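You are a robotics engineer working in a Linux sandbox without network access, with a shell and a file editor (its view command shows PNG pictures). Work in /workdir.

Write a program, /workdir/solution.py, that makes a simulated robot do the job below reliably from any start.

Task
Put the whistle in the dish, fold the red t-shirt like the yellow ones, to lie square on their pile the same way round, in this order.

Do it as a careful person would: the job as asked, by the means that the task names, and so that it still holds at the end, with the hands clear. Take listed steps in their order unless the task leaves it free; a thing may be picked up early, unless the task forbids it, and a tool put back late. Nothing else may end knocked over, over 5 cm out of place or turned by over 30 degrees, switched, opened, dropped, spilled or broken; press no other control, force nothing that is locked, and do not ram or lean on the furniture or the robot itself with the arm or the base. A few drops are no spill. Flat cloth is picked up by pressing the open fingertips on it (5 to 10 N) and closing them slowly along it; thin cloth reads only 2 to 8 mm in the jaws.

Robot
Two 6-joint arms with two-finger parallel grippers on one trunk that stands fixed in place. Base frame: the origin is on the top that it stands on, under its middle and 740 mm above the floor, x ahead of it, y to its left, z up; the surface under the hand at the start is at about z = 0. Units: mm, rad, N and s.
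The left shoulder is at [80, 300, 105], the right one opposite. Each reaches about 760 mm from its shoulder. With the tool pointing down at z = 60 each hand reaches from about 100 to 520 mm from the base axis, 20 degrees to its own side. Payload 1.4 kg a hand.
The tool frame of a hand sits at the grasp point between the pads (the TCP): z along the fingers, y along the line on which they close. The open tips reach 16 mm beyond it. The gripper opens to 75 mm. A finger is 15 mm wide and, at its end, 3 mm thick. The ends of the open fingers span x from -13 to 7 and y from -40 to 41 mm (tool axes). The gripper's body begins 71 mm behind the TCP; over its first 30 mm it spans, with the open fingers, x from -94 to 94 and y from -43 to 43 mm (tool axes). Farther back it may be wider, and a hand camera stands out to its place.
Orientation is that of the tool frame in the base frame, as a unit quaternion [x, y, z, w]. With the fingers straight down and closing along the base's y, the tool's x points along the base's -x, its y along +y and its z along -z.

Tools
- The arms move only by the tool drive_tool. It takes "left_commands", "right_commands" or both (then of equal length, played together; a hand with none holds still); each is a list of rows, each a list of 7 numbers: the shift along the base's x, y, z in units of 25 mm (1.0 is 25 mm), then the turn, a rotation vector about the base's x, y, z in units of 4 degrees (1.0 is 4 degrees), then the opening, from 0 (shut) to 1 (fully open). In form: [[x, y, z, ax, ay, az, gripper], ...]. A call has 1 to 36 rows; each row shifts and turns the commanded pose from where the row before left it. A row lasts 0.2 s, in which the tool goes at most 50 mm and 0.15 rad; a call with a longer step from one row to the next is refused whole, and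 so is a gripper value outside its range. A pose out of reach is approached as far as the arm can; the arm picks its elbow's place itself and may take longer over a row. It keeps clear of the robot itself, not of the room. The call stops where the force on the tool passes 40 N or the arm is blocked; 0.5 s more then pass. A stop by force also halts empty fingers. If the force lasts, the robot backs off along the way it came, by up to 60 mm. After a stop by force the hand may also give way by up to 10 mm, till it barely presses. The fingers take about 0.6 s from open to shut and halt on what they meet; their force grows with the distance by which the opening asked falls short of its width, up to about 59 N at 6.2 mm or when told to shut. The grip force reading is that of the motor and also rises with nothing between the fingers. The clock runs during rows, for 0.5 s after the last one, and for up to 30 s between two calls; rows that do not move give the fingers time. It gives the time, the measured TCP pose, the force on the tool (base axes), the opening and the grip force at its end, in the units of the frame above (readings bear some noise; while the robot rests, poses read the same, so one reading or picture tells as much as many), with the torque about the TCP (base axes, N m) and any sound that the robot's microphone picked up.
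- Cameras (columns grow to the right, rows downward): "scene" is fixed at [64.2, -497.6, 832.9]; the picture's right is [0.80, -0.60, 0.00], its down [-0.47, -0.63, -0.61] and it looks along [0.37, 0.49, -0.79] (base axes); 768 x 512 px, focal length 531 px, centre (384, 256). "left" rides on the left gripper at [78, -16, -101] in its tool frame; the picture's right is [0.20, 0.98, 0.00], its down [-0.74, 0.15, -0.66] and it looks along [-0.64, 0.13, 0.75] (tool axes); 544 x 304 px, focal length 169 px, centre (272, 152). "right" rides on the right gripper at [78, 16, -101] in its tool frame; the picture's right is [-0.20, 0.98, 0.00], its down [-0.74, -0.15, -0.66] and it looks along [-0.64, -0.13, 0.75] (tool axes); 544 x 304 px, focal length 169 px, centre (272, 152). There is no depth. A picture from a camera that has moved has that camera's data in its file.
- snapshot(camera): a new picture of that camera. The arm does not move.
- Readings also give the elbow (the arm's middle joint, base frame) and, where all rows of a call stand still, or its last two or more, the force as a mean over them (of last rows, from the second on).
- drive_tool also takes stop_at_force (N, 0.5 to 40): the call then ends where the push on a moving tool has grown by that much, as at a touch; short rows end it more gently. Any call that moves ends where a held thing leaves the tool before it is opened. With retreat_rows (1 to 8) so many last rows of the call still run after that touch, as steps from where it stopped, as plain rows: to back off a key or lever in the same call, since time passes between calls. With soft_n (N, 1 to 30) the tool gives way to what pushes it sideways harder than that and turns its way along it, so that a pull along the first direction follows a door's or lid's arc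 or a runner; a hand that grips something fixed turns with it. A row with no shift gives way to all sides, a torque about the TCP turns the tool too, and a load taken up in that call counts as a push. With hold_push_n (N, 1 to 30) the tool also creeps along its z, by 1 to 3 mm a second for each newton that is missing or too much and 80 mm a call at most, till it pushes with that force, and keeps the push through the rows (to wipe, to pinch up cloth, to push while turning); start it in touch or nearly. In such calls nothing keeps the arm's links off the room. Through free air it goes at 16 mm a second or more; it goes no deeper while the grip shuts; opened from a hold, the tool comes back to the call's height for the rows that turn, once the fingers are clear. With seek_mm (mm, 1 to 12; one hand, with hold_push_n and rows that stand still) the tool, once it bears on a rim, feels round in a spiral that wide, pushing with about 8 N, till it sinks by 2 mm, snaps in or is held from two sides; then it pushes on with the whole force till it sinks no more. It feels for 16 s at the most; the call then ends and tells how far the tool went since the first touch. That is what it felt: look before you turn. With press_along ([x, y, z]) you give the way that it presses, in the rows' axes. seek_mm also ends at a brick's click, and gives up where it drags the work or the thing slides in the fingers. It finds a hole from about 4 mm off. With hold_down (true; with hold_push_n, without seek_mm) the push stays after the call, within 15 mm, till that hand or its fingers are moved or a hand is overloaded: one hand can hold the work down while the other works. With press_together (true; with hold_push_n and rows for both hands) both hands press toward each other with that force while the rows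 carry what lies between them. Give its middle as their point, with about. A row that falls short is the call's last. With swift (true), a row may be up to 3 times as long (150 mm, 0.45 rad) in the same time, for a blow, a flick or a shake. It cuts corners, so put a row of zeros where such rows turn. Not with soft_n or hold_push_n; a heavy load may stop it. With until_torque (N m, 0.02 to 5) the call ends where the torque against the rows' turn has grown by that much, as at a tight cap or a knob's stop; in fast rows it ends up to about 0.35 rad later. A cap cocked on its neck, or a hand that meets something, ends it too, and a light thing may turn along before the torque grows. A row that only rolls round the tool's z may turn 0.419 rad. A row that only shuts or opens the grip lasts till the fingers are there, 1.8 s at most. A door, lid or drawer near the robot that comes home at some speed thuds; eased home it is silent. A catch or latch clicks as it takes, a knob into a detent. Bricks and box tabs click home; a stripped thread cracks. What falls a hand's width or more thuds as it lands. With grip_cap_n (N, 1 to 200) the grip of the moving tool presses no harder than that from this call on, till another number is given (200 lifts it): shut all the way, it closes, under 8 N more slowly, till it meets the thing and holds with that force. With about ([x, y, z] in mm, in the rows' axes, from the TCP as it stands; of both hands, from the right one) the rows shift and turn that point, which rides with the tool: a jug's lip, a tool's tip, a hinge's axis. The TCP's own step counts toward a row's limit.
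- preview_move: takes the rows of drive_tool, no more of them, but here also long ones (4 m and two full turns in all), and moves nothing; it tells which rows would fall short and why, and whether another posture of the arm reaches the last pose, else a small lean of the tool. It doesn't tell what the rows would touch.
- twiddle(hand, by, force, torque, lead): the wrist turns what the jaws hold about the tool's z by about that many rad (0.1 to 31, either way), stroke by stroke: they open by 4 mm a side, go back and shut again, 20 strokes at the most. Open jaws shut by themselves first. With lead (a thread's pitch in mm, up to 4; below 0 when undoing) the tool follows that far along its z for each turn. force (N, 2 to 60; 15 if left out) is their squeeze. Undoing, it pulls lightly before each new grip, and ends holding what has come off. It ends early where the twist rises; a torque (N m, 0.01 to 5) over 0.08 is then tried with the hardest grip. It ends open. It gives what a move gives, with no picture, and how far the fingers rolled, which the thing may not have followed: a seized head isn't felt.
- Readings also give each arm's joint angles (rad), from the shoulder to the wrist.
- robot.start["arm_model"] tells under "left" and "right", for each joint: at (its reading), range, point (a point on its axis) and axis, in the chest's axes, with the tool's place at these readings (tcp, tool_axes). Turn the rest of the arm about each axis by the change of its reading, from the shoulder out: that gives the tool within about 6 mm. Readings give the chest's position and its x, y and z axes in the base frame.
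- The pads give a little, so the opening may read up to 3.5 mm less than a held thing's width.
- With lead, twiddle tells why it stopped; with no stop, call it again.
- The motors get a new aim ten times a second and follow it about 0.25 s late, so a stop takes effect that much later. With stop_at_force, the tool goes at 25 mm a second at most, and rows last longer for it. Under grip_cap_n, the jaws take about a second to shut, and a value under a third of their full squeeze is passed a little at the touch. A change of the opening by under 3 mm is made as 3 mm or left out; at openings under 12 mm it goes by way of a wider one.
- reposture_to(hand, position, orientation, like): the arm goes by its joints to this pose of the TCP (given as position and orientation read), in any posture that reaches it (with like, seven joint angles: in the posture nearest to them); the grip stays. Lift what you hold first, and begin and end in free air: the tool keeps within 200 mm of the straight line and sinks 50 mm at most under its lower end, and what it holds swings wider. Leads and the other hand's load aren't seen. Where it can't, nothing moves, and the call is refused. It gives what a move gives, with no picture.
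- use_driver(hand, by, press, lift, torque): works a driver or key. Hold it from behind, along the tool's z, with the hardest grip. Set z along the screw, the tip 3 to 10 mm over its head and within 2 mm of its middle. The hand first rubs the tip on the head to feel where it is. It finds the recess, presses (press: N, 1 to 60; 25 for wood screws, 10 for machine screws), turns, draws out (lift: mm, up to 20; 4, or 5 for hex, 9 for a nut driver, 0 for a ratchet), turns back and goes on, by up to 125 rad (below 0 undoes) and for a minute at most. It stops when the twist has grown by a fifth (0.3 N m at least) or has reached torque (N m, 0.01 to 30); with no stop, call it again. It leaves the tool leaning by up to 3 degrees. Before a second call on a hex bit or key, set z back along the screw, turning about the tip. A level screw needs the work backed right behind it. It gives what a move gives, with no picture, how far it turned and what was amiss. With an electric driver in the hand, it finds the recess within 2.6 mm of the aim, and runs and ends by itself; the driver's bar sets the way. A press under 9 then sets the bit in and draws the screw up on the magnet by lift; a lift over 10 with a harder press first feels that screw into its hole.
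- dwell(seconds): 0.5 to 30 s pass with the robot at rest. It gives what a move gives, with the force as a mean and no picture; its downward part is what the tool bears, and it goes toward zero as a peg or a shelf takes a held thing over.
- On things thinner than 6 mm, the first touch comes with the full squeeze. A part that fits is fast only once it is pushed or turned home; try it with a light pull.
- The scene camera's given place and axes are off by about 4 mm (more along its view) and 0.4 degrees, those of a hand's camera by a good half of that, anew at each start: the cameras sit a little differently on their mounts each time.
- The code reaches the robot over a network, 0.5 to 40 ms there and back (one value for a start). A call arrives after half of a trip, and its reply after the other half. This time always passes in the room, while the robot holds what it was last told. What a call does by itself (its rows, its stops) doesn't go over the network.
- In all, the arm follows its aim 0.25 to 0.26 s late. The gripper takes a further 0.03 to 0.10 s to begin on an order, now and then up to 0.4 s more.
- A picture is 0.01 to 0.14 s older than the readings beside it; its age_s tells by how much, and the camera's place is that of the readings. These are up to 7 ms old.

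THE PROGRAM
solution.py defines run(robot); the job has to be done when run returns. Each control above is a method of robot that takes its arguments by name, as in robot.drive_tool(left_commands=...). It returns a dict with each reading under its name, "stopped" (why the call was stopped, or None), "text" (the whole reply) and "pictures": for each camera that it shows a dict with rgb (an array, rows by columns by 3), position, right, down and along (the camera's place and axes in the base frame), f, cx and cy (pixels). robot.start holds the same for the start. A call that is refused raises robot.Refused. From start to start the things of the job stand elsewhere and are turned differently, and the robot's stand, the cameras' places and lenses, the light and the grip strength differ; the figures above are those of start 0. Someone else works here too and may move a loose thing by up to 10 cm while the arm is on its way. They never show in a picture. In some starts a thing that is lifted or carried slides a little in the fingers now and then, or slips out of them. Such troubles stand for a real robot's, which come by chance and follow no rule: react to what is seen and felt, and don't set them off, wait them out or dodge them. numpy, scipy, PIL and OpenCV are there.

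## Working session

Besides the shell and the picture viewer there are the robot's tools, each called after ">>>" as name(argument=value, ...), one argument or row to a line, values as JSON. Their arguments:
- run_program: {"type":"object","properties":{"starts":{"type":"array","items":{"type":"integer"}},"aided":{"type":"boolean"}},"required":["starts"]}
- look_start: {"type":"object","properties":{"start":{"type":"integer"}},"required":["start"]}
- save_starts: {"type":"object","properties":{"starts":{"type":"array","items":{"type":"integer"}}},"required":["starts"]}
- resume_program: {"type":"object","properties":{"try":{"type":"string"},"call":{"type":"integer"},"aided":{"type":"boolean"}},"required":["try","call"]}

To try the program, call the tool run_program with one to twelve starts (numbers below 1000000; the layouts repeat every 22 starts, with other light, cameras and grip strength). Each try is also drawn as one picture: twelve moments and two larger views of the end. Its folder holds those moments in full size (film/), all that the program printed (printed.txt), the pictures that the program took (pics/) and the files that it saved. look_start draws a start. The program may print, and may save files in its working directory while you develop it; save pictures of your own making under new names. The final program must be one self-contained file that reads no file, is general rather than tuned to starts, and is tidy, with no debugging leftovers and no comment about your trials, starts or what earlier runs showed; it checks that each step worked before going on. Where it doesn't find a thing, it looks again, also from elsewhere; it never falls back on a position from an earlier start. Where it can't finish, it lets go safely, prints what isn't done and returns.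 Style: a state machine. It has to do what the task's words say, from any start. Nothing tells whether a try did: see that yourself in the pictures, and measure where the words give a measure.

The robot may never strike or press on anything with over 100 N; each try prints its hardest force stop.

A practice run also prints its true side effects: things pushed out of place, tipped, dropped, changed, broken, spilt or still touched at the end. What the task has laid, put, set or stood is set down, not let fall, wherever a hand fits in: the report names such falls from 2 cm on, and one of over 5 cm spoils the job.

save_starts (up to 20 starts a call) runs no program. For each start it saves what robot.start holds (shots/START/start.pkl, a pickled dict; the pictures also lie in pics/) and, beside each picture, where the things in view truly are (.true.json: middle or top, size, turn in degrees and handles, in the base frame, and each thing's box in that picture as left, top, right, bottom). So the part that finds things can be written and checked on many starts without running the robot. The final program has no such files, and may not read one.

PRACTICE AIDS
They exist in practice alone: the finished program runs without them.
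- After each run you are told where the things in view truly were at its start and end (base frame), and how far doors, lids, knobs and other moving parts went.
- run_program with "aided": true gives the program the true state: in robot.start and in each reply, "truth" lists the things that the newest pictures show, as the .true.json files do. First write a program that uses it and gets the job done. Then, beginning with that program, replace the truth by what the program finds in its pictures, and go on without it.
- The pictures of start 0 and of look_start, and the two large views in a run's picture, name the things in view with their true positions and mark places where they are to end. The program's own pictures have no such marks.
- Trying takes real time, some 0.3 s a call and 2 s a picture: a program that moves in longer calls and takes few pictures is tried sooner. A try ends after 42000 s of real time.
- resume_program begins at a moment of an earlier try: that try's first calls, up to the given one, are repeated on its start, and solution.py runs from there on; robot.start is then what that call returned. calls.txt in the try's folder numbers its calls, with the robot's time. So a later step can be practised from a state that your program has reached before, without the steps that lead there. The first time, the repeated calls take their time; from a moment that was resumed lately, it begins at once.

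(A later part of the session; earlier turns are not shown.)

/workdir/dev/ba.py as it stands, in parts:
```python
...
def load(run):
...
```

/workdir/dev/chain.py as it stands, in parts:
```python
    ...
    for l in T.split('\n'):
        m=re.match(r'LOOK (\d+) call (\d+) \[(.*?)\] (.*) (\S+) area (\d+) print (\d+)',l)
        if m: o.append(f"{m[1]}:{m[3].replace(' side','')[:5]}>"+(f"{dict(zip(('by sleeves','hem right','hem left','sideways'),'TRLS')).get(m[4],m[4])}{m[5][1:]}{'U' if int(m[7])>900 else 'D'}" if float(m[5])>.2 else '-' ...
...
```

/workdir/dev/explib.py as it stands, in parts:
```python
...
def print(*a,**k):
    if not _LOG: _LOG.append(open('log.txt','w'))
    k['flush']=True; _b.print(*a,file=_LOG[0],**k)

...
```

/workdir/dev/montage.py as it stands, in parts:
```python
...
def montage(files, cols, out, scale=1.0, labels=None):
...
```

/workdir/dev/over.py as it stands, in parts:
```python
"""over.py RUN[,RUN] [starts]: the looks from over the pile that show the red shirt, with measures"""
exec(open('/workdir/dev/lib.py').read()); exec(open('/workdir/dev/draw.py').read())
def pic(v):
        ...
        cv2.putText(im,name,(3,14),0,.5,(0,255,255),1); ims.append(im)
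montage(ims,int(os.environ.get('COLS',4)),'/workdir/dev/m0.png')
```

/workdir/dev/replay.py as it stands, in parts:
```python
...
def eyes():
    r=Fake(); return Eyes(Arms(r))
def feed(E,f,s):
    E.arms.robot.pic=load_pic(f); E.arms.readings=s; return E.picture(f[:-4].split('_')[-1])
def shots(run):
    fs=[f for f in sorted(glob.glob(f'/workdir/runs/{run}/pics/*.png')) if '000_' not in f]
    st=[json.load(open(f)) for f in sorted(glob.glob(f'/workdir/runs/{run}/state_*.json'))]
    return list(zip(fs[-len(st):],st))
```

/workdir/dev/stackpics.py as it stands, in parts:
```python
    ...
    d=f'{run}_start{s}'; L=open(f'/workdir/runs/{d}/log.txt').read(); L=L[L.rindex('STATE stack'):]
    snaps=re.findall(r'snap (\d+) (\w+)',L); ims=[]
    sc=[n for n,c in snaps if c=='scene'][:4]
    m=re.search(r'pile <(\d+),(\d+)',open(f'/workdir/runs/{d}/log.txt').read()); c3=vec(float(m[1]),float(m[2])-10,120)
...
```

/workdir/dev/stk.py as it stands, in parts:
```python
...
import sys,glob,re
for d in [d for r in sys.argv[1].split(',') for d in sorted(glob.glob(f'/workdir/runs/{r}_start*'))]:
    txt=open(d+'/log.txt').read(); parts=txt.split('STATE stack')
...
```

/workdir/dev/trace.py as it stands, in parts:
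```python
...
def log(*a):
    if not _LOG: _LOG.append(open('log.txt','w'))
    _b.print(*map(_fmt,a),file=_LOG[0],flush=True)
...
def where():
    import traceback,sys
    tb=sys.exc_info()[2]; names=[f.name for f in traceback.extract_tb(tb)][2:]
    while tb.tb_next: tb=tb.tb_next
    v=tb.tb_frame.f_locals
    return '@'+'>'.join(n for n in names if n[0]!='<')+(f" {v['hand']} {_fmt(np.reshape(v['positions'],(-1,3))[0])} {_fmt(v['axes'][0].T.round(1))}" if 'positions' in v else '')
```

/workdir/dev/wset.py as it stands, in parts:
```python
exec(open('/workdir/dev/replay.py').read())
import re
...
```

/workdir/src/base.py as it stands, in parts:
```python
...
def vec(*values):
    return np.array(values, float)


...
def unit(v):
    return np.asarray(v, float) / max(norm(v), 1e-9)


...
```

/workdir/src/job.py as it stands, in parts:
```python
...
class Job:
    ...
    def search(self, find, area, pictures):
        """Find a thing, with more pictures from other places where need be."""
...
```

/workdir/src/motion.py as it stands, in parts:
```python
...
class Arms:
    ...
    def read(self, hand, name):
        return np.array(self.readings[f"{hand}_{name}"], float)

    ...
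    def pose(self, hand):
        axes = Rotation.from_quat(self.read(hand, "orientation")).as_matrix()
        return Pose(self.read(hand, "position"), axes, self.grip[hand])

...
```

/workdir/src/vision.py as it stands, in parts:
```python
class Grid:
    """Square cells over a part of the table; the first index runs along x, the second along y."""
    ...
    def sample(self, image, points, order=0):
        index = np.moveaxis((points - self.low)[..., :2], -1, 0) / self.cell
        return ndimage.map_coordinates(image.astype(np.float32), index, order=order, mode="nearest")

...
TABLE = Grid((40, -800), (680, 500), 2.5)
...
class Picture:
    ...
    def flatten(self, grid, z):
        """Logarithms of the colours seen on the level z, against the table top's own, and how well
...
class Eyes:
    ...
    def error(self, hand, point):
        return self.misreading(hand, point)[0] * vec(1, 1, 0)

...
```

```bash
cd /workdir && cat src/vision.py; ls runs/056_start223 | grep -v -e state_ -e look_ -e peek_; ls runs/056_start223/pics | head -5; for s in 212 214 219 223 229 217; do grep -B7 "TROUBLE a hand is empty" runs/056_start$s/log.txt | grep -v snap | cut -c1-200 | sed "s/^/$s /"; done
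```

```text
class Grid:
    """Square cells over a part of the table; the first index runs along x, the second along y."""

    def __init__(self, low, high, cell):
        self.low, self.cell = at_height(low, 0), cell
        steps = [np.arange(a, b, cell) for a, b in zip(low[:2], high[:2])]
        self.points = np.stack(np.meshgrid(*steps, [0.0], indexing="ij"), axis=-1)[:, :, 0]

    def sample(self, image, points, order=0):
        index = np.moveaxis((points - self.low)[..., :2], -1, 0) / self.cell
        return ndimage.map_coordinates(image.astype(np.float32), index, order=order, mode="nearest")

    def depth(self, mask):
        """Distance to the outline of the mask: above zero inside it, below zero outside."""
        inside, outside = (cv2.distanceTransform(np.uint8(m), cv2.DIST_L2, 5) for m in (mask, ~mask))
        return np.where(mask, inside - 0.5, 0.5 - outside) * self.cell

    def disc(self, radius):
        size = 2 * int(radius / self.cell + 0.5) + 1
        return cv2.getStructuringElement(cv2.MORPH_ELLIPSE, (size, size))

    def opened(self, mask, radius):
        return cv2.morphologyEx(np.uint8(mask), cv2.MORPH_OPEN, self.disc(radius)) > 0

    def closed(self, mask, radius):
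        return cv2.morphologyEx(np.uint8(mask), cv2.MORPH_CLOSE, self.disc(radius)) > 0

    def grown(self, mask, radius):
        return cv2.dilate(np.uint8(mask), self.disc(radius)) > 0

    def rectangle(self, mask):
        """The tightest rectangle round a mask, with the bearing of its long side."""
        centre, size, angle = cv2.minAreaRect(np.float32(self.points[mask][:, :2]))
        angle = np.radians(angle) + (np.pi / 2 if size[0] < size[1] else 0)
        return Block(at_height(centre, 0), wrap(angle, np.pi), (vec(max(size), min(size)) + self.cell) / 2, 0.0)

    def hull(self, mask):
        cells = np.int32(np.argwhere(mask)[:, ::-1])
        return cv2.fillConvexPoly(np.zeros(mask.shape, np.uint8), cv2.convexHull(cells), 1) > 0


TABLE = Grid((40, -800), (680, 500), 2.5)


def blobs(mask):
    """The connected parts of a mask, largest first."""
    labels, count = ndimage.label(mask)
    sizes = np.bincount(labels.ravel())[1:]
    return [labels == k + 1 for k in np.argsort(-sizes)[:min(count, 8)]]


class Picture:
    """A camera picture, with the robot's own parts blanked out."""

    def __init__(self, data, balls, radii, gripper=None):
        self.rgb = np.float32(data["rgb"])
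        self.position = np.array(data["position"], float)
        self.axes = np.array([data["right"], data["down"], data["along"]], float)
        self.focal, self.centre = data["f"], vec(data["cx"], data["cy"]) - 0.5
        self.neutral, self.trust = np.zeros(3), 1.0
        self.clear = np.full(self.rgb.shape[:2], 255, np.uint8)
        for pixel, depth, radius in zip(*self.project(balls), radii):
            if depth > radius + 20:
                stretch = np.hypot(1, norm(pixel - self.centre) / self.focal)
                cv2.circle(self.clear, np.int32(pixel).tolist(), int((radius + 8) * self.focal / depth * stretch), 0, -1)
        if gripper is not None:
            hull = cv2.convexHull(np.int32(self.project(gripper)[0]))
            cv2.fillConvexPoly(self.clear, hull, 0)
            cv2.polylines(self.clear, [hull], True, 0, 9)

    def project(self, points):
        local = (points - self.position) @ self.axes.T
        return self.centre + self.focal * local[..., :2] / np.maximum(local[..., 2:], 1), local[..., 2]

    def flatten(self, grid, z):
        """Logarithms of the colours seen on the level z, against the table top's own, and how well
        each cell is seen (0: not at all)."""
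        points = grid.points + z * UP
        pixels, depth = self.project(points)
        pixels = np.float32(np.clip(pixels, -9, 9999))
        colours = cv2.remap(self.rgb, pixels, None, cv2.INTER_LINEAR, borderMode=cv2.BORDER_REPLICATE)
        seen = (cv2.remap(self.clear, pixels, None, cv2.INTER_LINEAR) == 255) & (depth > 1)
        distance = norm(points - self.position)
        steepness = (self.position[2] - z) / distance
        quality = seen * (steepness > 0.35) * steepness ** 2 * self.focal / distance
        return np.log(colours + 8) - self.neutral, self.trust * quality

    def table_colour(self):
        """The commonest grey on the table, or None where too little of it shows."""
        colours, quality = self.flatten(TABLE, 0)
        colours = colours[(quality > 0) & (np.abs(TABLE.points[..., 0] - 305) < 195)]
        colours = colours[np.abs(np.diff(colours)).max(axis=1) < 0.25]
        return np.median(colours, axis=0) if len(colours) > 500 else None


class View:
    """What pictures show on one level, sorted by colour; each cell comes from those that see it best."""

    def __init__(self, pictures, z, choosy=3):
        colours, quality = (np.array(a) for a in zip(*(picture.flatten(TABLE, z) for picture in pictures)))
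        weights = (quality / (quality.max(axis=0) + 1e-9))[..., None] ** choosy
        colours = (colours * weights).sum(axis=0) / (weights.sum(axis=0) + 1e-9)
        self.seen = quality.max(axis=0) > 0
        self.light = colours.mean(axis=-1)
        red_green, green_blue = colours[..., 0] - colours[..., 1], colours[..., 1] - colours[..., 2]
        self.grey = self.seen & (np.abs(red_green) < 0.22) & (np.abs(green_blue) < 0.22)
        self.red = self.seen & (red_green - green_blue > 0.35) & (red_green > 0.45)
        self.yellow = self.seen & (green_blue - red_green > 0.25) & (green_blue > 0.45)
        self.warmth = self.seen * np.minimum(red_green + green_blue, 4 * np.minimum(red_green, green_blue + 0.05))
        self.whiteness = self.seen * (self.light - np.abs(red_green) / 2 - np.abs(green_blue))
        self.bare = self.grey & (np.abs(self.light) < 0.4)

    def grain(self):
        """The fine pattern of the bare table top, and where that shows."""
        bare = np.float32(~TABLE.grown(~self.bare, 8))
        fine, coarse = (cv2.GaussianBlur(np.float32(self.light) * bare, (0, 0), s)
                        / (cv2.GaussianBlur(bare, (0, 0), s) + 1e-6) for s in (1.2, 7))
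        return np.clip(fine - coarse, -0.05, 0.05) * bare, bare


class Eyes:
    """Takes pictures, and finds where a hand camera truly is from the pattern of the table top."""

    POLE = np.outer(np.arange(30, 900, 25), UP)
    POLE_RADII = np.where(POLE[:, 2] < 130, 45, 18)
    ARM_RADII = np.maximum(Kinematics.RADII, 38)

    def __init__(self, arms):
        self.arms = arms
        self.neutral = {}
        self.grain, self.weight = np.zeros((2,) + TABLE.points.shape[:2], np.float32)
        self.errors = {h: [] for h in HANDS}

    def picture(self, camera):
        data = self.arms.robot.snapshot(camera=camera)["pictures"][camera]
        balls = [self.arms.kin[h].balls(self.arms.joints(h))[:12 if h == camera else None] for h in HANDS]
        radii = [self.ARM_RADII[:len(b)] for b in balls]
        picture = Picture(data, np.vstack(balls + [self.POLE]), np.concatenate(radii + [self.POLE_RADII]),
                          self.gripper_hull(camera) if camera in HANDS else None)
        if self.neutral.get(camera) is None:
            self.neutral[camera] = picture.table_colour()
        if self.neutral[camera] is not None:
            picture.neutral = self.neutral[camera]
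        if camera in HANDS:
            tcp, axes = self.arms.pose(camera).position, picture.axes
            local = axes @ (tcp - picture.position)
            if self.register(picture):
                self.errors[camera].append((tcp, picture.position + local @ picture.axes - tcp,
                                            turn_between(axes.T, picture.axes.T)))
            else:
                picture.trust = 0.3
                picture.position = picture.position + self.error(camera, tcp)
        return picture

    def misreading(self, hand, point):
        """The shift and the turn by which a hand near this point truly differs from how it is read."""
        if not self.errors[hand]:
            return np.zeros((2, 3))
        known = np.array(self.errors[hand])
        return np.average(known[:, 1:], axis=0, weights=1 / (norm(known[:, 0] - point) ** 2 + 30 ** 2) ** 2)

    def error(self, hand, point):
        return self.misreading(hand, point)[0] * vec(1, 1, 0)

    def gripper_hull(self, hand):
        pose, half = self.arms.pose(hand), self.arms.width(hand) / 2
        outline = ((5, half + 3, 12), (-14, half + 3, 16), (-2, half + 22, -62), (-80, half + 30, -55),
                   (-10, 62, -75), (-10, 55, -105), (-80, 55, -130))
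        return pose.position + np.array([(x, side * y, z) for side in (-1, 1) for x, y, z in outline]) @ pose.axes.T

    def learn(self, picture):
        """Add the table's pattern from a picture of known pose, where none is known yet."""
        pattern, bare = View([picture], 0).grain()
        new = (bare > 0) & (self.weight == 0) & (picture.trust == 1)
        self.grain[new], self.weight[new] = pattern[new], 1

    def matches(self, picture, reach):
        """Points of the table as the picture places them, and where their pattern truly lies."""
        pattern, bare = View([picture], 0).grain()
        padded, side, pairs = np.pad(self.grain, reach), 12, []
        for i in range(side, len(bare) - side, 7):
            for j in range(side, len(bare[0]) - side, 7):
                patch = np.s_[i - side:i + side, j - side:j + side]
                if bare[patch].mean() > 0.7 and self.weight[patch].mean() > 0.6:
                    window = padded[i - side:i + side + 2 * reach, j - side:j + side + 2 * reach]
                    _, score, _, at = cv2.minMaxLoc(cv2.matchTemplate(window, pattern[patch], cv2.TM_CCOEFF_NORMED))
                    if score > 0.45:
                        pairs.append(TABLE.points[i, j] + np.outer((0, TABLE.cell), vec(at[1] - reach, at[0] - reach, 0)))
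        return np.swapaxes(np.reshape(pairs, (-1, 2, 3)), 0, 1)

    def register(self, picture):
        """Correct the picture's pose; tells whether that worked."""
        position, axes, change = picture.position, picture.axes, np.zeros(6)

        def pose(change):
            return position + 9 * change[:3], axes @ turn(0.06 * change[3:]).T

        def misses(change):
            place, turned = pose(change)
            world = rays @ turned
            return (place - world * place[2] / world[:, 2:] - true)[:, :2]

        def residuals(change, spread):
            miss = misses(change)
            return np.append(miss / np.hypot(spread, norm(miss))[:, None], change / 2)

        for reach, spreads in ((24, (25, 10, 5)), (8, (5, 3)), (4, (3,))):
            seen, true = self.matches(picture, reach)
            if len(seen) < 12:
                break
            rays = (seen - picture.position) @ picture.axes.T
            for spread in spreads:
                change = optimize.least_squares(residuals, change, args=(spread,), max_nfev=30).x
            picture.position, picture.axes = pose(change)
        else:
            if (norm(misses(change)) < 3).sum() > max(10, 0.6 * len(seen)) and np.abs(change).max() < 4:
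                return True
        picture.position, picture.axes = position, axes
        return False
calls.txt
film
film.png
log.txt
over_01.pkl
over_02.pkl
pics
printed.txt
solution.py
000_left.json
000_left.png
000_right.json
000_right.png
000_scene.json
212 [256] w3641 t396.0 | l [400, -43, 83] F[0, 1, 1] w41.5 g0 | r [461, -318, 81] F[-1, 0, 0] w40.8 g0 
212   aim left [2,-1,0] [1,0,-1] wrong 0 4103
212   aim right [-1,0,0] [-0,1,-2] wrong 0 4184
212 [259] w3646 t397.9 | l [400, -44, 28] F[0, 1, 1] w41.5 g0 | r [467, -326, 35] F[0, 0, 1] w40.8 g0 
212 [260] w3679 t400.9 | l [395, -47, 21] F[2, 0, 6] w2.5 g15 | r [457, -334, 18] F[3, 2, 5] w0.0 g46 
212 TROUBLE a hand is empty @turn_over>grasp>take>check_hold
214 [105] w1327 t138.2 | l [370, -64, 80] F[1, -1, 1] w41.2 g0 | r [431, -346, 80] F[1, 0, 0] w41.2 g0 
214   aim left [-3,-2,0] [1,-1,-1] wrong 0 4100
214   aim right [-3,0,-0] [1,-0,2] wrong 0 3977
214 [108] w1330 t140.1 | l [373, -70, 33] F[1, 0, 1] w41.2 g0 | r [438, -348, 32] F[0, 1, 0] w41.2 g0 
214 [109] w1367 t143.0 | l [367, -71, 21] F[3, 0, 7] w3.0 g8 | r [430, -354, 19] F[4, 2, 6] w0.0 g46 
214 TROUBLE a hand is empty @turn_over>grasp>take>check_hold
214 --
214 [392] w5343 t549.2 | l [296, -27, 84] F[0, 0, 0] w48.8 g0 
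214   aim left [1,1,0] [1,-1,-1] wrong 0 2802
214   aim right [1,2,-0] [-0,-0,3] wrong 0 3871
214 [395] w5346 t551.0 | l [301, -31, 50] F[-3, 2, 0] w48.8 g0 | r [182, -25, 48] F[-2, -2, -1] w48.8 g0  left hand out of reach, approached as far as the arm can: row 4 (row 4: the arm would meet the oth
214 [396] w5378 t553.9 | l [306, -49, 24] F[0, 1, 1] w0.0 g53 | r [188, -39, 23] F[1, 2, 5] w3.6 g9 
214 TROUBLE a hand is empty @turn_over>grasp>take>check_hold
219 [272] w3840 t418.4 | l [404, -61, 80] F[-3, 2, -2] w41.4 g0 | r [418, -333, 83] F[1, 1, 0] w41.0 g0 
219   aim left [-3,-3,-0] [1,0,-0] wrong 0 4383
219   aim right [-3,1,-0] [0,-1,2] wrong 0 4071
219 [275] w3845 t420.3 | l [399, -70, 26] F[1, -1, 0] w41.4 g0 | r [419, -333, 33] F[0, 0, 1] w41.0 g0 
219 [276] w3878 t423.2 | l [393, -73, 22] F[2, 0, 7] w3.0 g10 | r [419, -333, 17] F[4, 3, 6] w0.0 g39 
219 TROUBLE a hand is empty @turn_over>grasp>take>check_hold
223 [190] w2264 t248.2 | l [310, -17, 70] F[2, 0, 0] w49.4 g0 
223   aim left [-5,-4,0] [-1,-4,0] wrong 0 2500
223   aim right [-0,-0,-0] [-2,-3,1] wrong 0 4152
223 [193] w2274 t250.5 | l [305, -29, 35] F[0, -1, 1] w49.4 g0 | r [176, -39, 25] F[1, -1, 7] w48.7 g0 
223 [194] w2310 t253.5 | l [305, -51, 26] F[0, 1, 4] w2.2 g52 | r [180, -55, 15] F[0, 2, 1] w0.0 g40 
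223 TROUBLE a hand is empty @turn_over>grasp>take>check_hold
223 --
223 [209] w2423 t277.0 | l [303, -30, 75] F[2, 0, 1] w52.3 g0 
223   aim left [-2,-2,0] [-1,-4,0] wrong 0 2998
223   aim right [-0,-0,-0] [-2,-3,1] wrong 0 4021
223 [212] w2436 t279.2 | l [303, -44, 33] F[0, 1, 1] w52.3 g0 | r [173, -42, 26] F[-1, 0, 2] w52.1 g0 
223 [213] w2480 t282.2 | l [302, -63, 26] F[1, 0, 5] w2.6 g50 | r [182, -54, 14] F[-2, 1, 6] w0.0 g40 
223 TROUBLE a hand is empty @turn_over>grasp>take>check_hold
229 [62] w733 t87.9 | l [306, -190, 81] F[0, 1, 0] w40.7 g0 | r [324, -640, 86] F[0, -1, 1] w40.7 g0 
229   aim left [0,-0,-0] [1,-4,0] wrong 0.01 3674
229   aim right [2,-10,0] [5,2,-0] wrong 0 3498
229 [65] w753 t89.8 | l [306, -183, 19] F[0, 0, 1] w40.7 g0 | r [332, -651, 28] F[1, 1, 0] w40.7 g0 
229 [66] w826 t92.7 | l [305, -185, 12] F[-2, 6, 4] w0.0 g41 | r [332, -641, 25] F[2, -3, 6] w4.4 g14 
229 TROUBLE a hand is empty @grasp>take>check_hold
229 --
229 [155] w2225 t232.9 | l [317, -51, 78] F[3, -2, 1] w48.6 g0 
229   aim left [-5,0,0] [-1,-4,-1] wrong 0 2526
229   aim right [0,1,0] [2,4,-0] wrong 0.08 4448
229 [158] w2241 t235.1 | l [314, -50, 33] F[0, 0, 0] w48.6 g0 | r [171, -63, 32] F[-1, -1, 7] w48.8 g0 
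229 [159] w2300 t238.5 | l [313, -62, 25] F[-2, 3, 2] w0.0 g41 | r [174, -76, 26] F[-2, 2, 6] w3.4 g53 
229 TROUBLE a hand is empty @turn_over>grasp>take>check_hold
229 --
229 [389] w5551 t578.7 | l [123, -60, 84] F[0, 0, 0] w41.4 g0 | r [401, -309, 85] F[0, -1, 0] w41.0 g0 
229   aim left [-4,-4,-0] [-3,-3,-1] wrong 0.09 1395
229   aim right [2,4,0] [0,5,0] wrong 0 4319
229 [392] w5566 t580.5 | l [128, -72, 30] F[0, 1, 3] w41.4 g0 | r [401, -303, 25] F[0, 0, 0] w41.0 g0 
229 [393] w5617 t583.4 | l [132, -85, 22] F[0, 2, 6] w0.4 g1 | r [392, -303, 22] F[2, 1, 7] w2.7 g12 
229 TROUBLE a hand is empty @grasp>take>check_hold
217 [187] w2736 t278.0 | l [407, -38, 84] F[2, -3, 1] w40.7 g0 | r [138, -416, 91] F[0, -1, 1] w41.4 g0 
217   aim left [-2,-1,0] [1,0,-3] wrong 0 4123
217   aim right [-4,-2,-0] [-1,-0,-1] wrong 0 2365
217 [190] w2753 t280.1 | l [409, -39, 30] F[0, 1, 0] w40.7 g0 | r [139, -426, 22] F[1, 0, 7] w41.4 g0 
217 [191] w2799 t283.1 | l [404, -49, 23] F[1, -1, 7] w2.6 g10 | r [134, -411, 22] F[1, -2, 6] w0.0 g0 
217 TROUBLE a hand is empty @grasp>take>check_hold
```

```bash
cd /workdir && cat dev/lib.py dev/draw.py dev/replay.py; ls runs/056_start223/pics | sed -n '5,14p'; ls runs/056_start223/pics | wc -l; ls runs/056_start223/state_* | wc -l; sed -n '/STATE fold_second_side/,/STATE inspect/p' runs/056_start214/log.txt | head -24 | cut -c1-220
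```

```text
import sys; sys.path.insert(0,'/workdir/dev')
from util import *
log=print
for _f in ('src/base.py','src/plan.py','src/motion.py','src/vision.py','src/things.py','src/shirt.py','dev/armmodel.py'):
    if os.path.exists('/workdir/'+_f): exec(open('/workdir/'+_f).read())
KIN={h:Kinematics(h,ARM_MODEL[h]) for h in HANDS}
def disp(im): return np.ascontiguousarray(im[::-1,::-1])
def px(p): return np.int32(np.round(np.stack([TABLE.points.shape[1]-1-(p[...,1]-TABLE.low[1])/TABLE.cell,TABLE.points.shape[0]-1-(p[...,0]-TABLE.low[0])/TABLE.cell],-1)))
def paint(pics,z=6):
    C,Q=(np.array(a) for a in zip(*(p.flatten(TABLE,z) for p in pics))); W=Q[...,None]**3
    c=(C*W).sum(0)/(W.sum(0)+1e-12); im=np.clip(np.exp(c)*125-8,0,255)*(Q.max(0)>0)[...,None]
    return disp(np.uint8(im)[...,::-1])
def draw_fit(im,F):
    for p,m in zip(px(F.place(F.OUTLINE)),F.matched): cv2.circle(im,p.tolist(),1,(0,255,0) if m>.5 else (255,128,0),-1)
    return im
def crop(im,y0=-660,y1=180): 
    return im[24:240,int((500-y1)/2.5):int((500-y0)/2.5)]
exec(open('/workdir/dev/lib.py').read())
import time
class Fake:
    def __init__(s): s.start=dict(pickle.load(open('/workdir/shots/4/start.pkl','rb')))
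    def snapshot(s,camera): return {'pictures':{camera:s.pic}}
def eyes():
    r=Fake(); return Eyes(Arms(r))
def feed(E,f,s):
    E.arms.robot.pic=load_pic(f); E.arms.readings=s; return E.picture(f[:-4].split('_')[-1])
def shots(run):
    fs=[f for f in sorted(glob.glob(f'/workdir/runs/{run}/pics/*.png')) if '000_' not in f]
    st=[json.load(open(f)) for f in sorted(glob.glob(f'/workdir/runs/{run}/state_*.json'))]
    return list(zip(fs[-len(st):],st))
000_scene.json
000_scene.png
001_scene.json
001_scene.png
003_scene.json
003_scene.png
004_left.json
004_left.png
005_right.json
005_right.png
492
243
STATE fold_second_side
[102] w1324 t136.2 | l [266, -60, 73] F[0, 0, 1] w22.4 g0 | r [194, -346, 83] F[1, -1, 1] w22.4 g0 
[103] snap 41 left 
  rehearse left 1 [11.22,17.01,0]
[104] snap 42 right 
  rehearse right 1 [5.86,9.24,0]
[105] w1327 t138.2 | l [370, -64, 80] F[1, -1, 1] w41.2 g0 | r [431, -346, 80] F[1, 0, 0] w41.2 g0 
[106] snap 43 left 
  aim left [-3,-2,0] [1,-1,-1] wrong 0 4100
[107] snap 44 right 
  aim right [-3,0,-0] [1,-0,2] wrong 0 3977
[108] w1330 t140.1 | l [373, -70, 33] F[1, 0, 1] w41.2 g0 | r [438, -348, 32] F[0, 1, 0] w41.2 g0 
[109] w1367 t143.0 | l [367, -71, 21] F[3, 0, 7] w3.0 g8 | r [430, -354, 19] F[4, 2, 6] w0.0 g46 
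TROUBLE a hand is empty @turn_over>grasp>take>check_hold
[110] w1400 t145.2 | l [354, -56, 80] F[3, -3, 0] w34.0 g0 | r [422, -346, 85] F[0, 0, 0] w34.0 g0 
STATE inspect
STATE fold_second_side
[115] w1414 t154.4 | l [283, -74, 74] F[0, -2, 0] w22.8 g0 | r [200, -341, 85] F[0, 1, 2] w22.1 g0 
[116] snap 48 left 
  rehearse left 1 [11.13,15.69,0]
[117] snap 49 right 
  rehearse right 1 [5.91,8.68,0]
[118] w1417 t156.2 | l [369, -61, 80] F[1, -1, -1] w40.9 g0 | r [431, -350, 81] F[1, 1, 0] w40.9 g0 
[119] snap 50 left 
```

```bash
cd /workdir && cat > dev/hov.py <<'E'
"""hov.py RUN state hands [starts]: the hover pictures from above, the map's outline and where the shut fingertips ended"""
exec(open('/workdir/dev/replay.py').read()); exec(open('/workdir/dev/draw.py').read())
import re
ims=[]; S=float(os.environ.get('SC',1.6)); R=int(os.environ.get('R',80)); Z=float(os.environ.get('Z',6))
for d in [d for r in sys.argv[1].split(',') for d in sorted(glob.glob(f'/workdir/runs/{r}_start*'))]:
    if sys.argv[4:] and d.split('start')[-1] not in sys.argv[4:]: continue
    sh=shots(d.split('/')[-1]); txt=open(d+'/log.txt').read()
    for m in re.finditer(r'STATE '+sys.argv[2]+r'\n(.*?)(?=STATE|\Z)',txt,re.S):
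        body=m.group(1); n=int(re.findall(r'LOOK (\d+)',txt[:m.start()])[-1]); L=pickle.load(open(f'{d}/look_{n:02d}.pkl','rb'))
        c=np.float32(L['colours']); rg=c[...,0]-c[...,1]; gb=c[...,1]-c[...,2]; red=(rg-gb>.35)&(rg>.45)&(L['quality']>0)
        for a in re.finditer(r'snap (\d+) (\w+) \n  aim',body):
            hand=a.group(2)
            if hand[0] not in sys.argv[3]: continue
            E=eyes(); E.grain=np.float32(L['grain']); E.weight=np.float32(L['weight']); E.errors={h:list(v) for h,v in L['errors'].items()}
            first=[x for x in sh if x[0].endswith(hand+'.png')][0]; reg=E.register; E.register=lambda p:False; feed(E,*first); E.register=reg
            P=feed(E,*sh[int(a.group(1))-1]); pose=E.arms.pose(hand); err=E.error(hand,pose.position)
            rows=re.findall(r'\| '+hand[0]+r' \[(.*?)\] F\[.*?\] w([\d.]+)',body[a.end():])[:2]
            if len(rows)<2: continue
            tips=[vec(*eval(r[0]))+16*pose.axes[:,2]+err for r in rows]; w0=float(rows[0][1])
            o=tips[1]*vec(1,1,0); g=Grid(o-R,o+R,1/S); C,Q=P.flatten(g,Z)
            im=np.ascontiguousarray(np.uint8(np.clip(np.exp(C)*140-8,0,255)*np.where(Q>0,1,.6)[...,None])[::-1,::-1,::-1])
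            pp=lambda p:np.int32([(R-(p-o)[1])*S,(R-(p-o)[0])*S]).tolist()
            M=np.ascontiguousarray(np.uint8(TABLE.sample(red,g.points,1)>.5)[::-1,::-1]); cv2.drawContours(im,cv2.findContours(M,cv2.RETR_LIST,cv2.CHAIN_APPROX_NONE)[0],-1,(0,255,0),1)
            for sg in (-1,1): cv2.circle(im,pp(tips[0]+sg*w0/2*pose.axes[:,1]),4,(255,255,0),1)
            cv2.circle(im,pp(tips[1]),4,(255,255,255),-1); cv2.line(im,pp(o),pp(o+unit((P.position-o)*vec(1,1,0))*15),(255,255,255),1)
            cv2.putText(im,f"{d[-3:]}.{n} {hand[0]} w{rows[1][1]}",(3,14),0,.5,(0,255,255),1); ims.append(im)
montage(ims,int(os.environ.get('COLS',6)),'/workdir/dev/m0.png')
E
time python3 dev/hov.py 056 fold_second_side r && cp dev/m0.png dev/m1.png; python3 dev/hov.py 056 stack lr
```

```text
real	0m4.902s
user	0m4.239s
sys	0m0.568s
```

View /workdir/dev/m1.png

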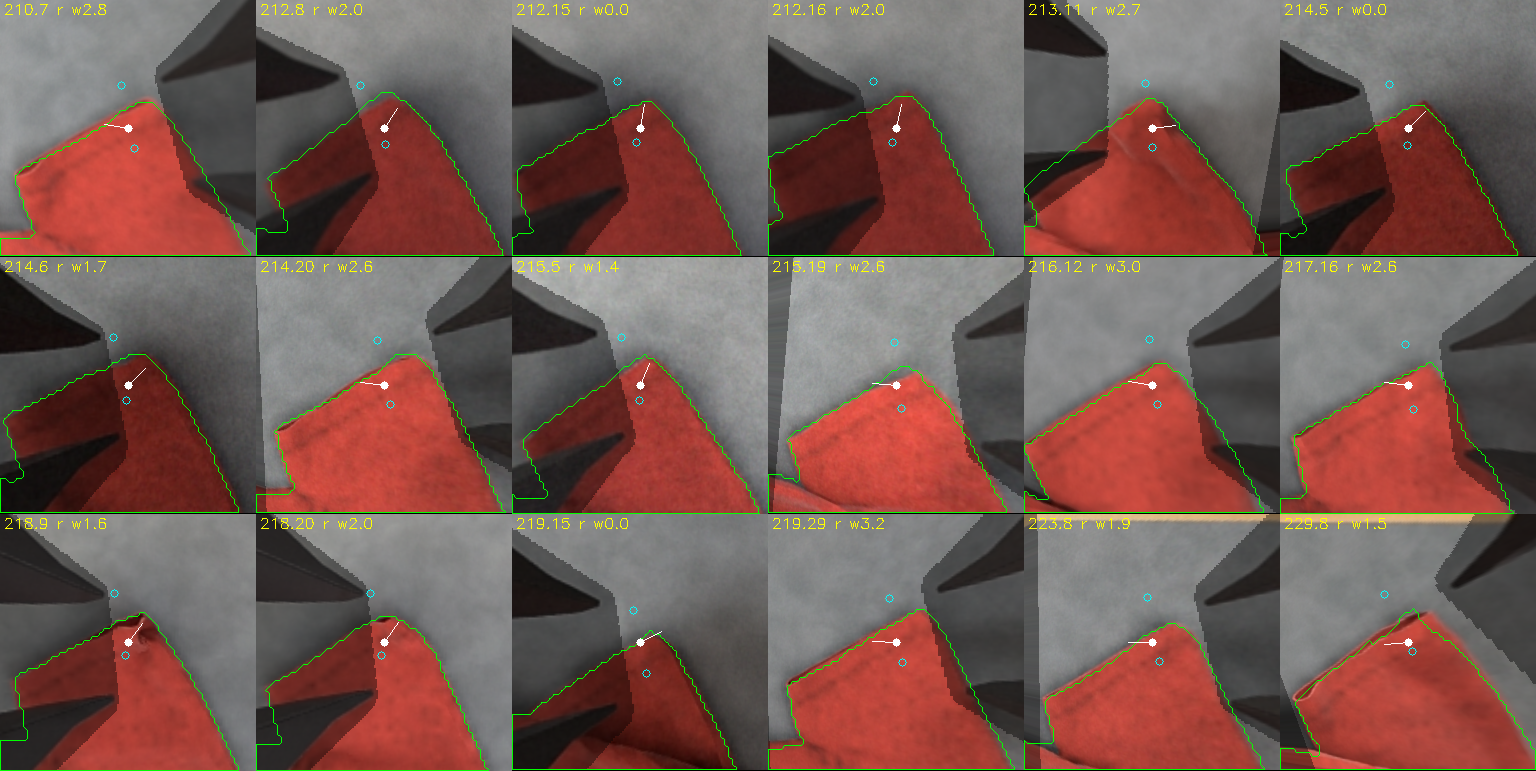

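View /workdir/dev/m0.png

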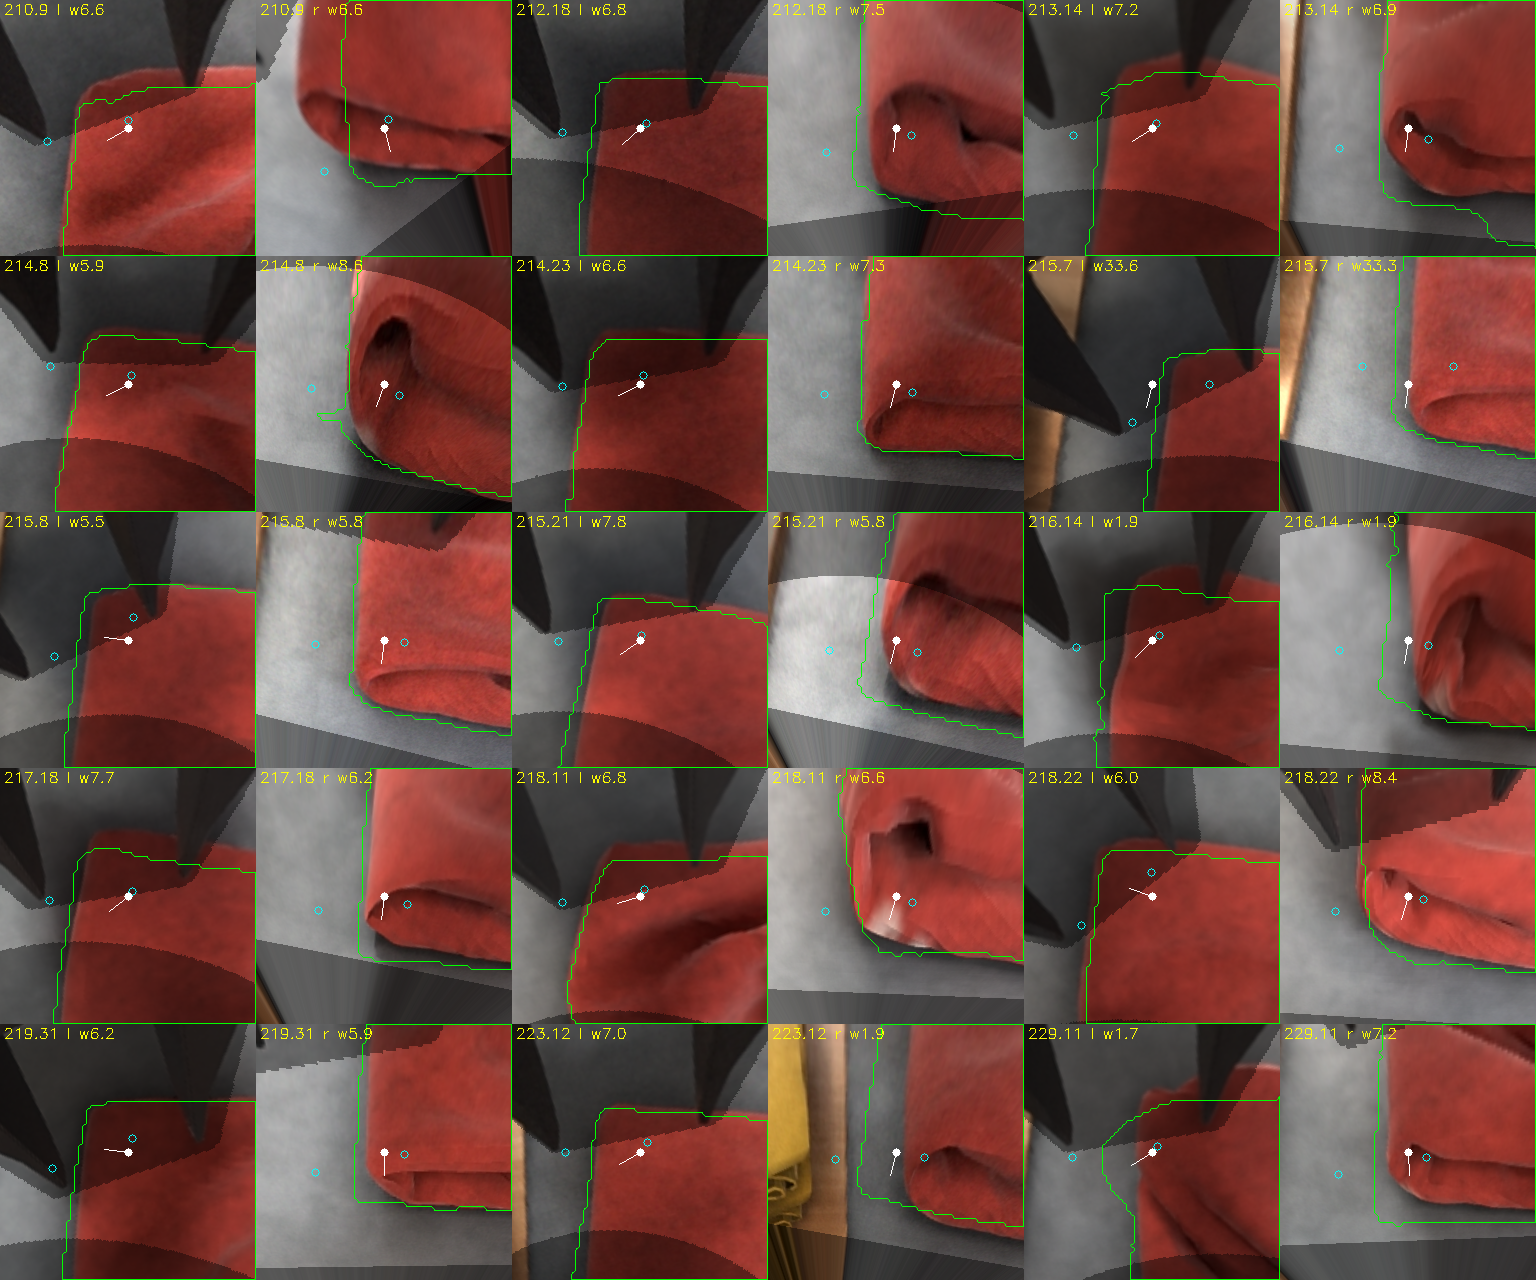

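```bash
cd /workdir && python3 dev/hov.py 056 fold_in_half lr; python3 - <<'E'
import glob,re
for d in sorted(glob.glob('/workdir/runs/05[3-6]_start*')):
    txt=open(d+'/log.txt').read()
    for m in re.finditer(r'STATE fold_second_side\n(.*?)(?=STATE|\Z)',txt,re.S):
        b=m.group(1); a=re.search(r'snap (\d+) right \n  aim right (.*?) wrong',b)
        if not a: continue
        import json,numpy as np
        from scipy.spatial.transform import Rotation as R
        st=json.load(open(f'{d}/state_{int(a.group(1)):03d}.json')); M=R.from_quat(st['right_orientation']).as_matrix()
        rows=re.findall(r'\| r (\[.*?\] F\[.*?\] w[\d.]+)',b[a.end():])[:2]
        print(d[-12:],'x',M[:,0].round(2),'z',M[:,2].round(2),a.group(2),*rows)
E
```

```text
053_start154 x [ 0.43 -0.87  0.24] z [-0.12 -0.32 -0.94] [-4,-2,-0] [1,2,3] [442, -326, 32] F[1, 0, 1] w40.9 [433, -333, 20] F[3, 2, 5] w1.6
053_start157 x [-0.14  0.99 -0.07] z [-0.07 -0.08 -0.99] [-3,-4,-0] [-1,-2,2] [456, -366, 34] F[0, 1, 1] w40.8 [451, -365, 19] F[3, -1, 7] w2.7
053_start158 x [ 0.12 -0.99  0.08] z [-0.06 -0.08 -0.99] [0,0,-0] [-3,-1,1] [463, -357, 28] F[0, 0, 0] w40.6 [458, -359, 14] F[3, 1, 6] w2.4
053_start160 x [ 0.12 -0.99  0.09] z [-0.06 -0.09 -0.99] [2,-2,0] [-1,-1,1] [478, -340, 34] F[0, 0, 1] w40.7 [472, -343, 16] F[2, 1, 7] w2.6
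053_start162 x [ 0.12 -0.99  0.09] z [-0.05 -0.09 -0.99] [-5,-1,-0] [-2,-0,3] [445, -342, 28] F[0, 1, 0] w40.5 [440, -344, 15] F[3, 0, 6] w2.7
053_start163 x [-0.18  0.96 -0.21] z [-0.01 -0.21 -0.98] [2,-5,-0] [3,3,1] [468, -387, 40] F[0, 1, 0] w40.6 [461, -389, 20] F[3, 1, 5] w1.6
053_start164 x [-0.21  0.96 -0.2 ] z [-0.02 -0.21 -0.98] [-6,-4,0] [1,1,-2] [451, -375, 29] F[1, 1, 1] w40.8 [445, -376, 18] F[3, 1, 6] w2.7
053_start167 x [-0.13  0.97 -0.21] z [-0.04 -0.22 -0.98] [-4,-3,0] [-0,2,1] [470, -356, 31] F[0, 0, 0] w40.8 [464, -356, 18] F[3, 0, 6] w2.0
053_start169 x [-0.11  0.99 -0.07] z [-0.07 -0.08 -0.99] [-3,-2,-0] [-1,-2,-4] [465, -349, 34] F[-3, 1, 1] w40.7 [457, -349, 18] F[4, 0, 6] w2.3
053_start171 x [-0.12  0.99 -0.08] z [-0.08 -0.09 -0.99] [0,0,0] [-1,-3,1] [448, -347, 34] F[2, 0, 1] w41.0 [443, -347, 18] F[3, 0, 7] w2.9
053_start174 x [-0.12  0.99 -0.08] z [-0.07 -0.09 -0.99] [-12,-7,-0] [0,-0,-3] [450, -350, 38] F[0, 0, 0] w40.8 [441, -349, 17] F[3, -1, 6] w2.8
054_start176 x [ 0.42 -0.87  0.25] z [-0.12 -0.32 -0.94] [-3,-3,0] [1,2,4] [455, -351, 36] F[0, 1, 1] w40.8 [446, -359, 20] F[2, 1, 6] w0.0
054_start176 x [ 0.33 -0.91  0.24] z [-0.14 -0.3  -0.94] [-0,-2,0] [1,1,4] [449, -356, 34] F[0, 1, 1] w41.1 [439, -362, 19] F[3, 2, 7] w2.1
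054_start177 x [ 0.13 -0.99  0.09] z [-0.06 -0.1  -0.99] [-0,1,-0] [-1,4,4] [465, -343, 38] F[1, 0, 1] w41.0 [457, -345, 18] F[3, 0, 6] w2.7
054_start178 x [-0.22  0.95 -0.22] z [-0.04 -0.23 -0.97] [-2,-4,0] [0,3,0] [463, -337, 36] F[-1, 0, 1] w40.9 [458, -339, 19] F[2, 0, 9] w2.2
054_start181 x [-0.11  0.99 -0.08] z [-0.07 -0.08 -0.99] [2,6,0] [-0,-1,-3] [450, -347, 34] F[1, 0, 1] w40.6 [442, -347, 18] F[2, 0, 6] w1.6
054_start183 x [ 0.12 -0.99  0.08] z [-0.07 -0.09 -0.99] [-2,0,-0] [-0,-1,1] [462, -340, 34] F[0, 0, 0] w41.2 [456, -342, 17] F[3, 1, 6] w2.1
054_start185 x [-0.2   0.96 -0.2 ] z [-0.04 -0.21 -0.98] [-2,-1,0] [2,4,0] [470, -365, 40] F[1, 0, 0] w41.2 [464, -367, 20] F[3, -1, 7] w2.0
054_start189 x [ 0.21 -0.97  0.1 ] z [-0.05 -0.11 -0.99] [0,0,0] [-0,1,1] [477, -344, 35] F[0, 0, 0] w40.6 [472, -348, 17] F[3, 2, 6] w2.8
054_start190 x [-0.11  0.97 -0.21] z [-0.04 -0.21 -0.98] [-5,-6,0] [0,2,-2] [474, -337, 35] F[1, 0, 1] w40.8 [469, -338, 18] F[3, 0, 6] w2.7
054_start192 x [-0.12  0.99 -0.06] z [-0.07 -0.07 -1.  ] [-1,-3,-0] [1,-1,2] [448, -356, 39] F[-2, 0, 0] w40.6 [440, -357, 16] F[3, 0, 6] w3.1
054_start194 x [-0.21  0.95 -0.21] z [-0.04 -0.23 -0.97] [-6,-2,0] [-1,-1,-0] [473, -334, 37] F[1, -1, 1] w40.8 [465, -335, 18] F[3, 1, 8] w2.7
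054_start197 x [ 0.12 -0.99  0.08] z [-0.06 -0.09 -0.99] [4,-3,0] [1,-1,3] [465, -354, 38] F[0, 0, 1] w40.7 [458, -356, 18] F[2, 1, 5] w1.8
055_start198 x [-0.21  0.95 -0.22] z [-0.03 -0.23 -0.97] [2,-7,0] [1,2,4] [474, -353, 35] F[1, 1, 1] w40.7 [468, -353, 18] F[3, -1, 6] w2.1
055_start199 x [-0.2   0.98 -0.06] z [-0.05 -0.07 -1.  ] [-0,-5,0] [-1,4,3] [458, -358, 37] F[-1, 0, 2] w40.9 [451, -359, 18] F[3, -1, 5] w3.2
055_start200 x [-0.2   0.98 -0.08] z [-0.06 -0.1  -0.99] [-1,-3,0] [-1,2,-1] [443, -323, 34] F[0, 1, 0] w40.7 [436, -323, 18] F[3, 0, 8] w2.3
055_start202 x [ 0.35 -0.87  0.36] z [-0.11 -0.42 -0.9 ] [-5,-9,-0] [-3,-3,2] [460, -329, 34] F[0, 0, 1] w41.6 [449, -337, 13] F[3, 2, 4] w1.8
055_start203 x [-0.21  0.95 -0.22] z [-0.04 -0.23 -0.97] [0,0,-0] [0,-1,-2] [472, -349, 38] F[0, 0, 0] w40.7 [464, -350, 19] F[3, 1, 6] w1.9
055_start204 x [-0.12  0.99 -0.06] z [-0.08 -0.07 -0.99] [-1,3,0] [-0,-1,1] [455, -354, 37] F[0, 0, 0] w41.0 [449, -353, 18] F[2, 0, 5] w2.3
055_start208 x [-0.21  0.95 -0.21] z [-0.03 -0.22 -0.97] [-2,-5,-0] [1,1,-2] [470, -366, 34] F[0, 0, 1] w41.3 [466, -368, 18] F[4, 0, 6] w2.9
055_start209 x [-0.21  0.95 -0.21] z [-0.03 -0.22 -0.97] [-4,2,-0] [1,-2,-1] [464, -333, 35] F[0, 0, 0] w40.9 [459, -334, 18] F[2, 0, 7] w2.0
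056_start210 x [-0.2   0.98 -0.08] z [-0.07 -0.1  -0.99] [-5,-1,-0] [3,2,1] [461, -323, 36] F[0, -1, 0] w40.6 [454, -323, 15] F[4, 0, 6] w2.8
056_start212 x [ 0.42 -0.87  0.26] z [-0.06 -0.32 -0.95] [1,2,0] [-0,1,-2] [463, -307, 35] F[1, 0, 1] w41.0 [455, -314, 18] F[3, 2, 5] w2.0
056_start212 x [ 0.35 -0.86  0.37] z [-0.09 -0.42 -0.9 ] [-1,0,0] [-0,1,-2] [467, -326, 35] F[0, 0, 1] w40.8 [457, -334, 18] F[3, 2, 5] w0.0
056_start212 x [ 0.35 -0.86  0.37] z [-0.1  -0.43 -0.9 ] [-0,0,0] [-0,1,-2] [464, -328, 37] F[0, 0, 1] w41.0 [454, -336, 18] F[3, 2, 5] w2.0
056_start213 x [ 0.12 -0.99  0.08] z [-0.06 -0.09 -0.99] [0,0,-0] [-0,-1,-5] [466, -349, 39] F[-1, 0, 0] w40.5 [458, -351, 16] F[3, 1, 5] w2.7
056_start214 x [ 0.33 -0.91  0.24] z [-0.15 -0.3  -0.94] [-3,0,-0] [1,-0,2] [438, -348, 32] F[0, 1, 0] w41.2 [430, -354, 19] F[4, 2, 6] w0.0
056_start214 x [ 0.26 -0.9   0.35] z [-0.13 -0.39 -0.91] [0,1,-0] [2,-0,2] [436, -348, 32] F[0, -1, 1] w40.9 [426, -353, 20] F[1, 1, 6] w1.7
056_start214 x [-0.21  0.98 -0.07] z [-0.06 -0.09 -0.99] [-2,-3,-0] [1,-1,2] [458, -352, 37] F[1, 0, 2] w40.9 [450, -352, 16] F[4, 0, 6] w2.6
056_start215 x [ 0.34 -0.87  0.37] z [-0.1  -0.42 -0.9 ] [-2,-2,-0] [-0,-4,1] [452, -308, 32] F[0, 0, 2] w41.5 [442, -314, 18] F[2, 2, 4] w1.4
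056_start215 x [-0.11  0.99 -0.09] z [-0.06 -0.1  -0.99] [1,1,0] [-1,-3,1] [435, -337, 30] F[0, 1, 2] w41.5 [429, -336, 18] F[4, 0, 6] w2.6
056_start216 x [-0.12  0.99 -0.06] z [-0.07 -0.07 -0.99] [-5,-1,-0] [-1,-1,-0] [448, -352, 37] F[0, 1, 1] w40.7 [440, -351, 18] F[3, -1, 7] w3.0
056_start217 x [-0.12  0.99 -0.08] z [-0.06 -0.09 -0.99] [-2,-1,-0] [-2,-1,-1] [459, -348, 34] F[0, 0, 1] w40.7 [454, -347, 18] F[2, 0, 7] w2.6
056_start218 x [ 0.25 -0.9   0.36] z [-0.14 -0.4  -0.91] [2,0,0] [-0,-1,-2] [446, -328, 33] F[0, 0, 0] w40.8 [435, -333, 18] F[3, 2, 5] w1.6
056_start218 x [ 0.25 -0.9   0.36] z [-0.14 -0.4  -0.9 ] [1,-0,0] [-0,-1,-2] [451, -339, 37] F[1, 0, 1] w40.6 [440, -344, 18] F[3, 2, 6] w2.0
056_start219 x [ 0.24 -0.94  0.23] z [-0.15 -0.28 -0.95] [-3,1,-0] [0,-1,2] [419, -333, 33] F[0, 0, 1] w41.0 [419, -333, 17] F[4, 3, 6] w0.0
056_start219 x [-0.21  0.98 -0.07] z [-0.06 -0.08 -0.99] [-1,-3,0] [0,-1,2] [455, -338, 35] F[1, 0, 2] w41.0 [448, -338, 17] F[2, 0, 7] w3.2
056_start223 x [-0.2   0.98 -0.07] z [-0.07 -0.09 -0.99] [-3,3,0] [-2,-3,1] [451, -360, 35] F[1, 1, 2] w40.8 [443, -359, 19] F[2, 1, 5] w1.9
056_start229 x [-0.5   0.79 -0.36] z [-0.05 -0.43 -0.9 ] [-1,-6,0] [0,3,-1] [458, -354, 40] F[0, 0, 1] w40.9 [446, -360, 19] F[2, 1, 7] w1.5
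```

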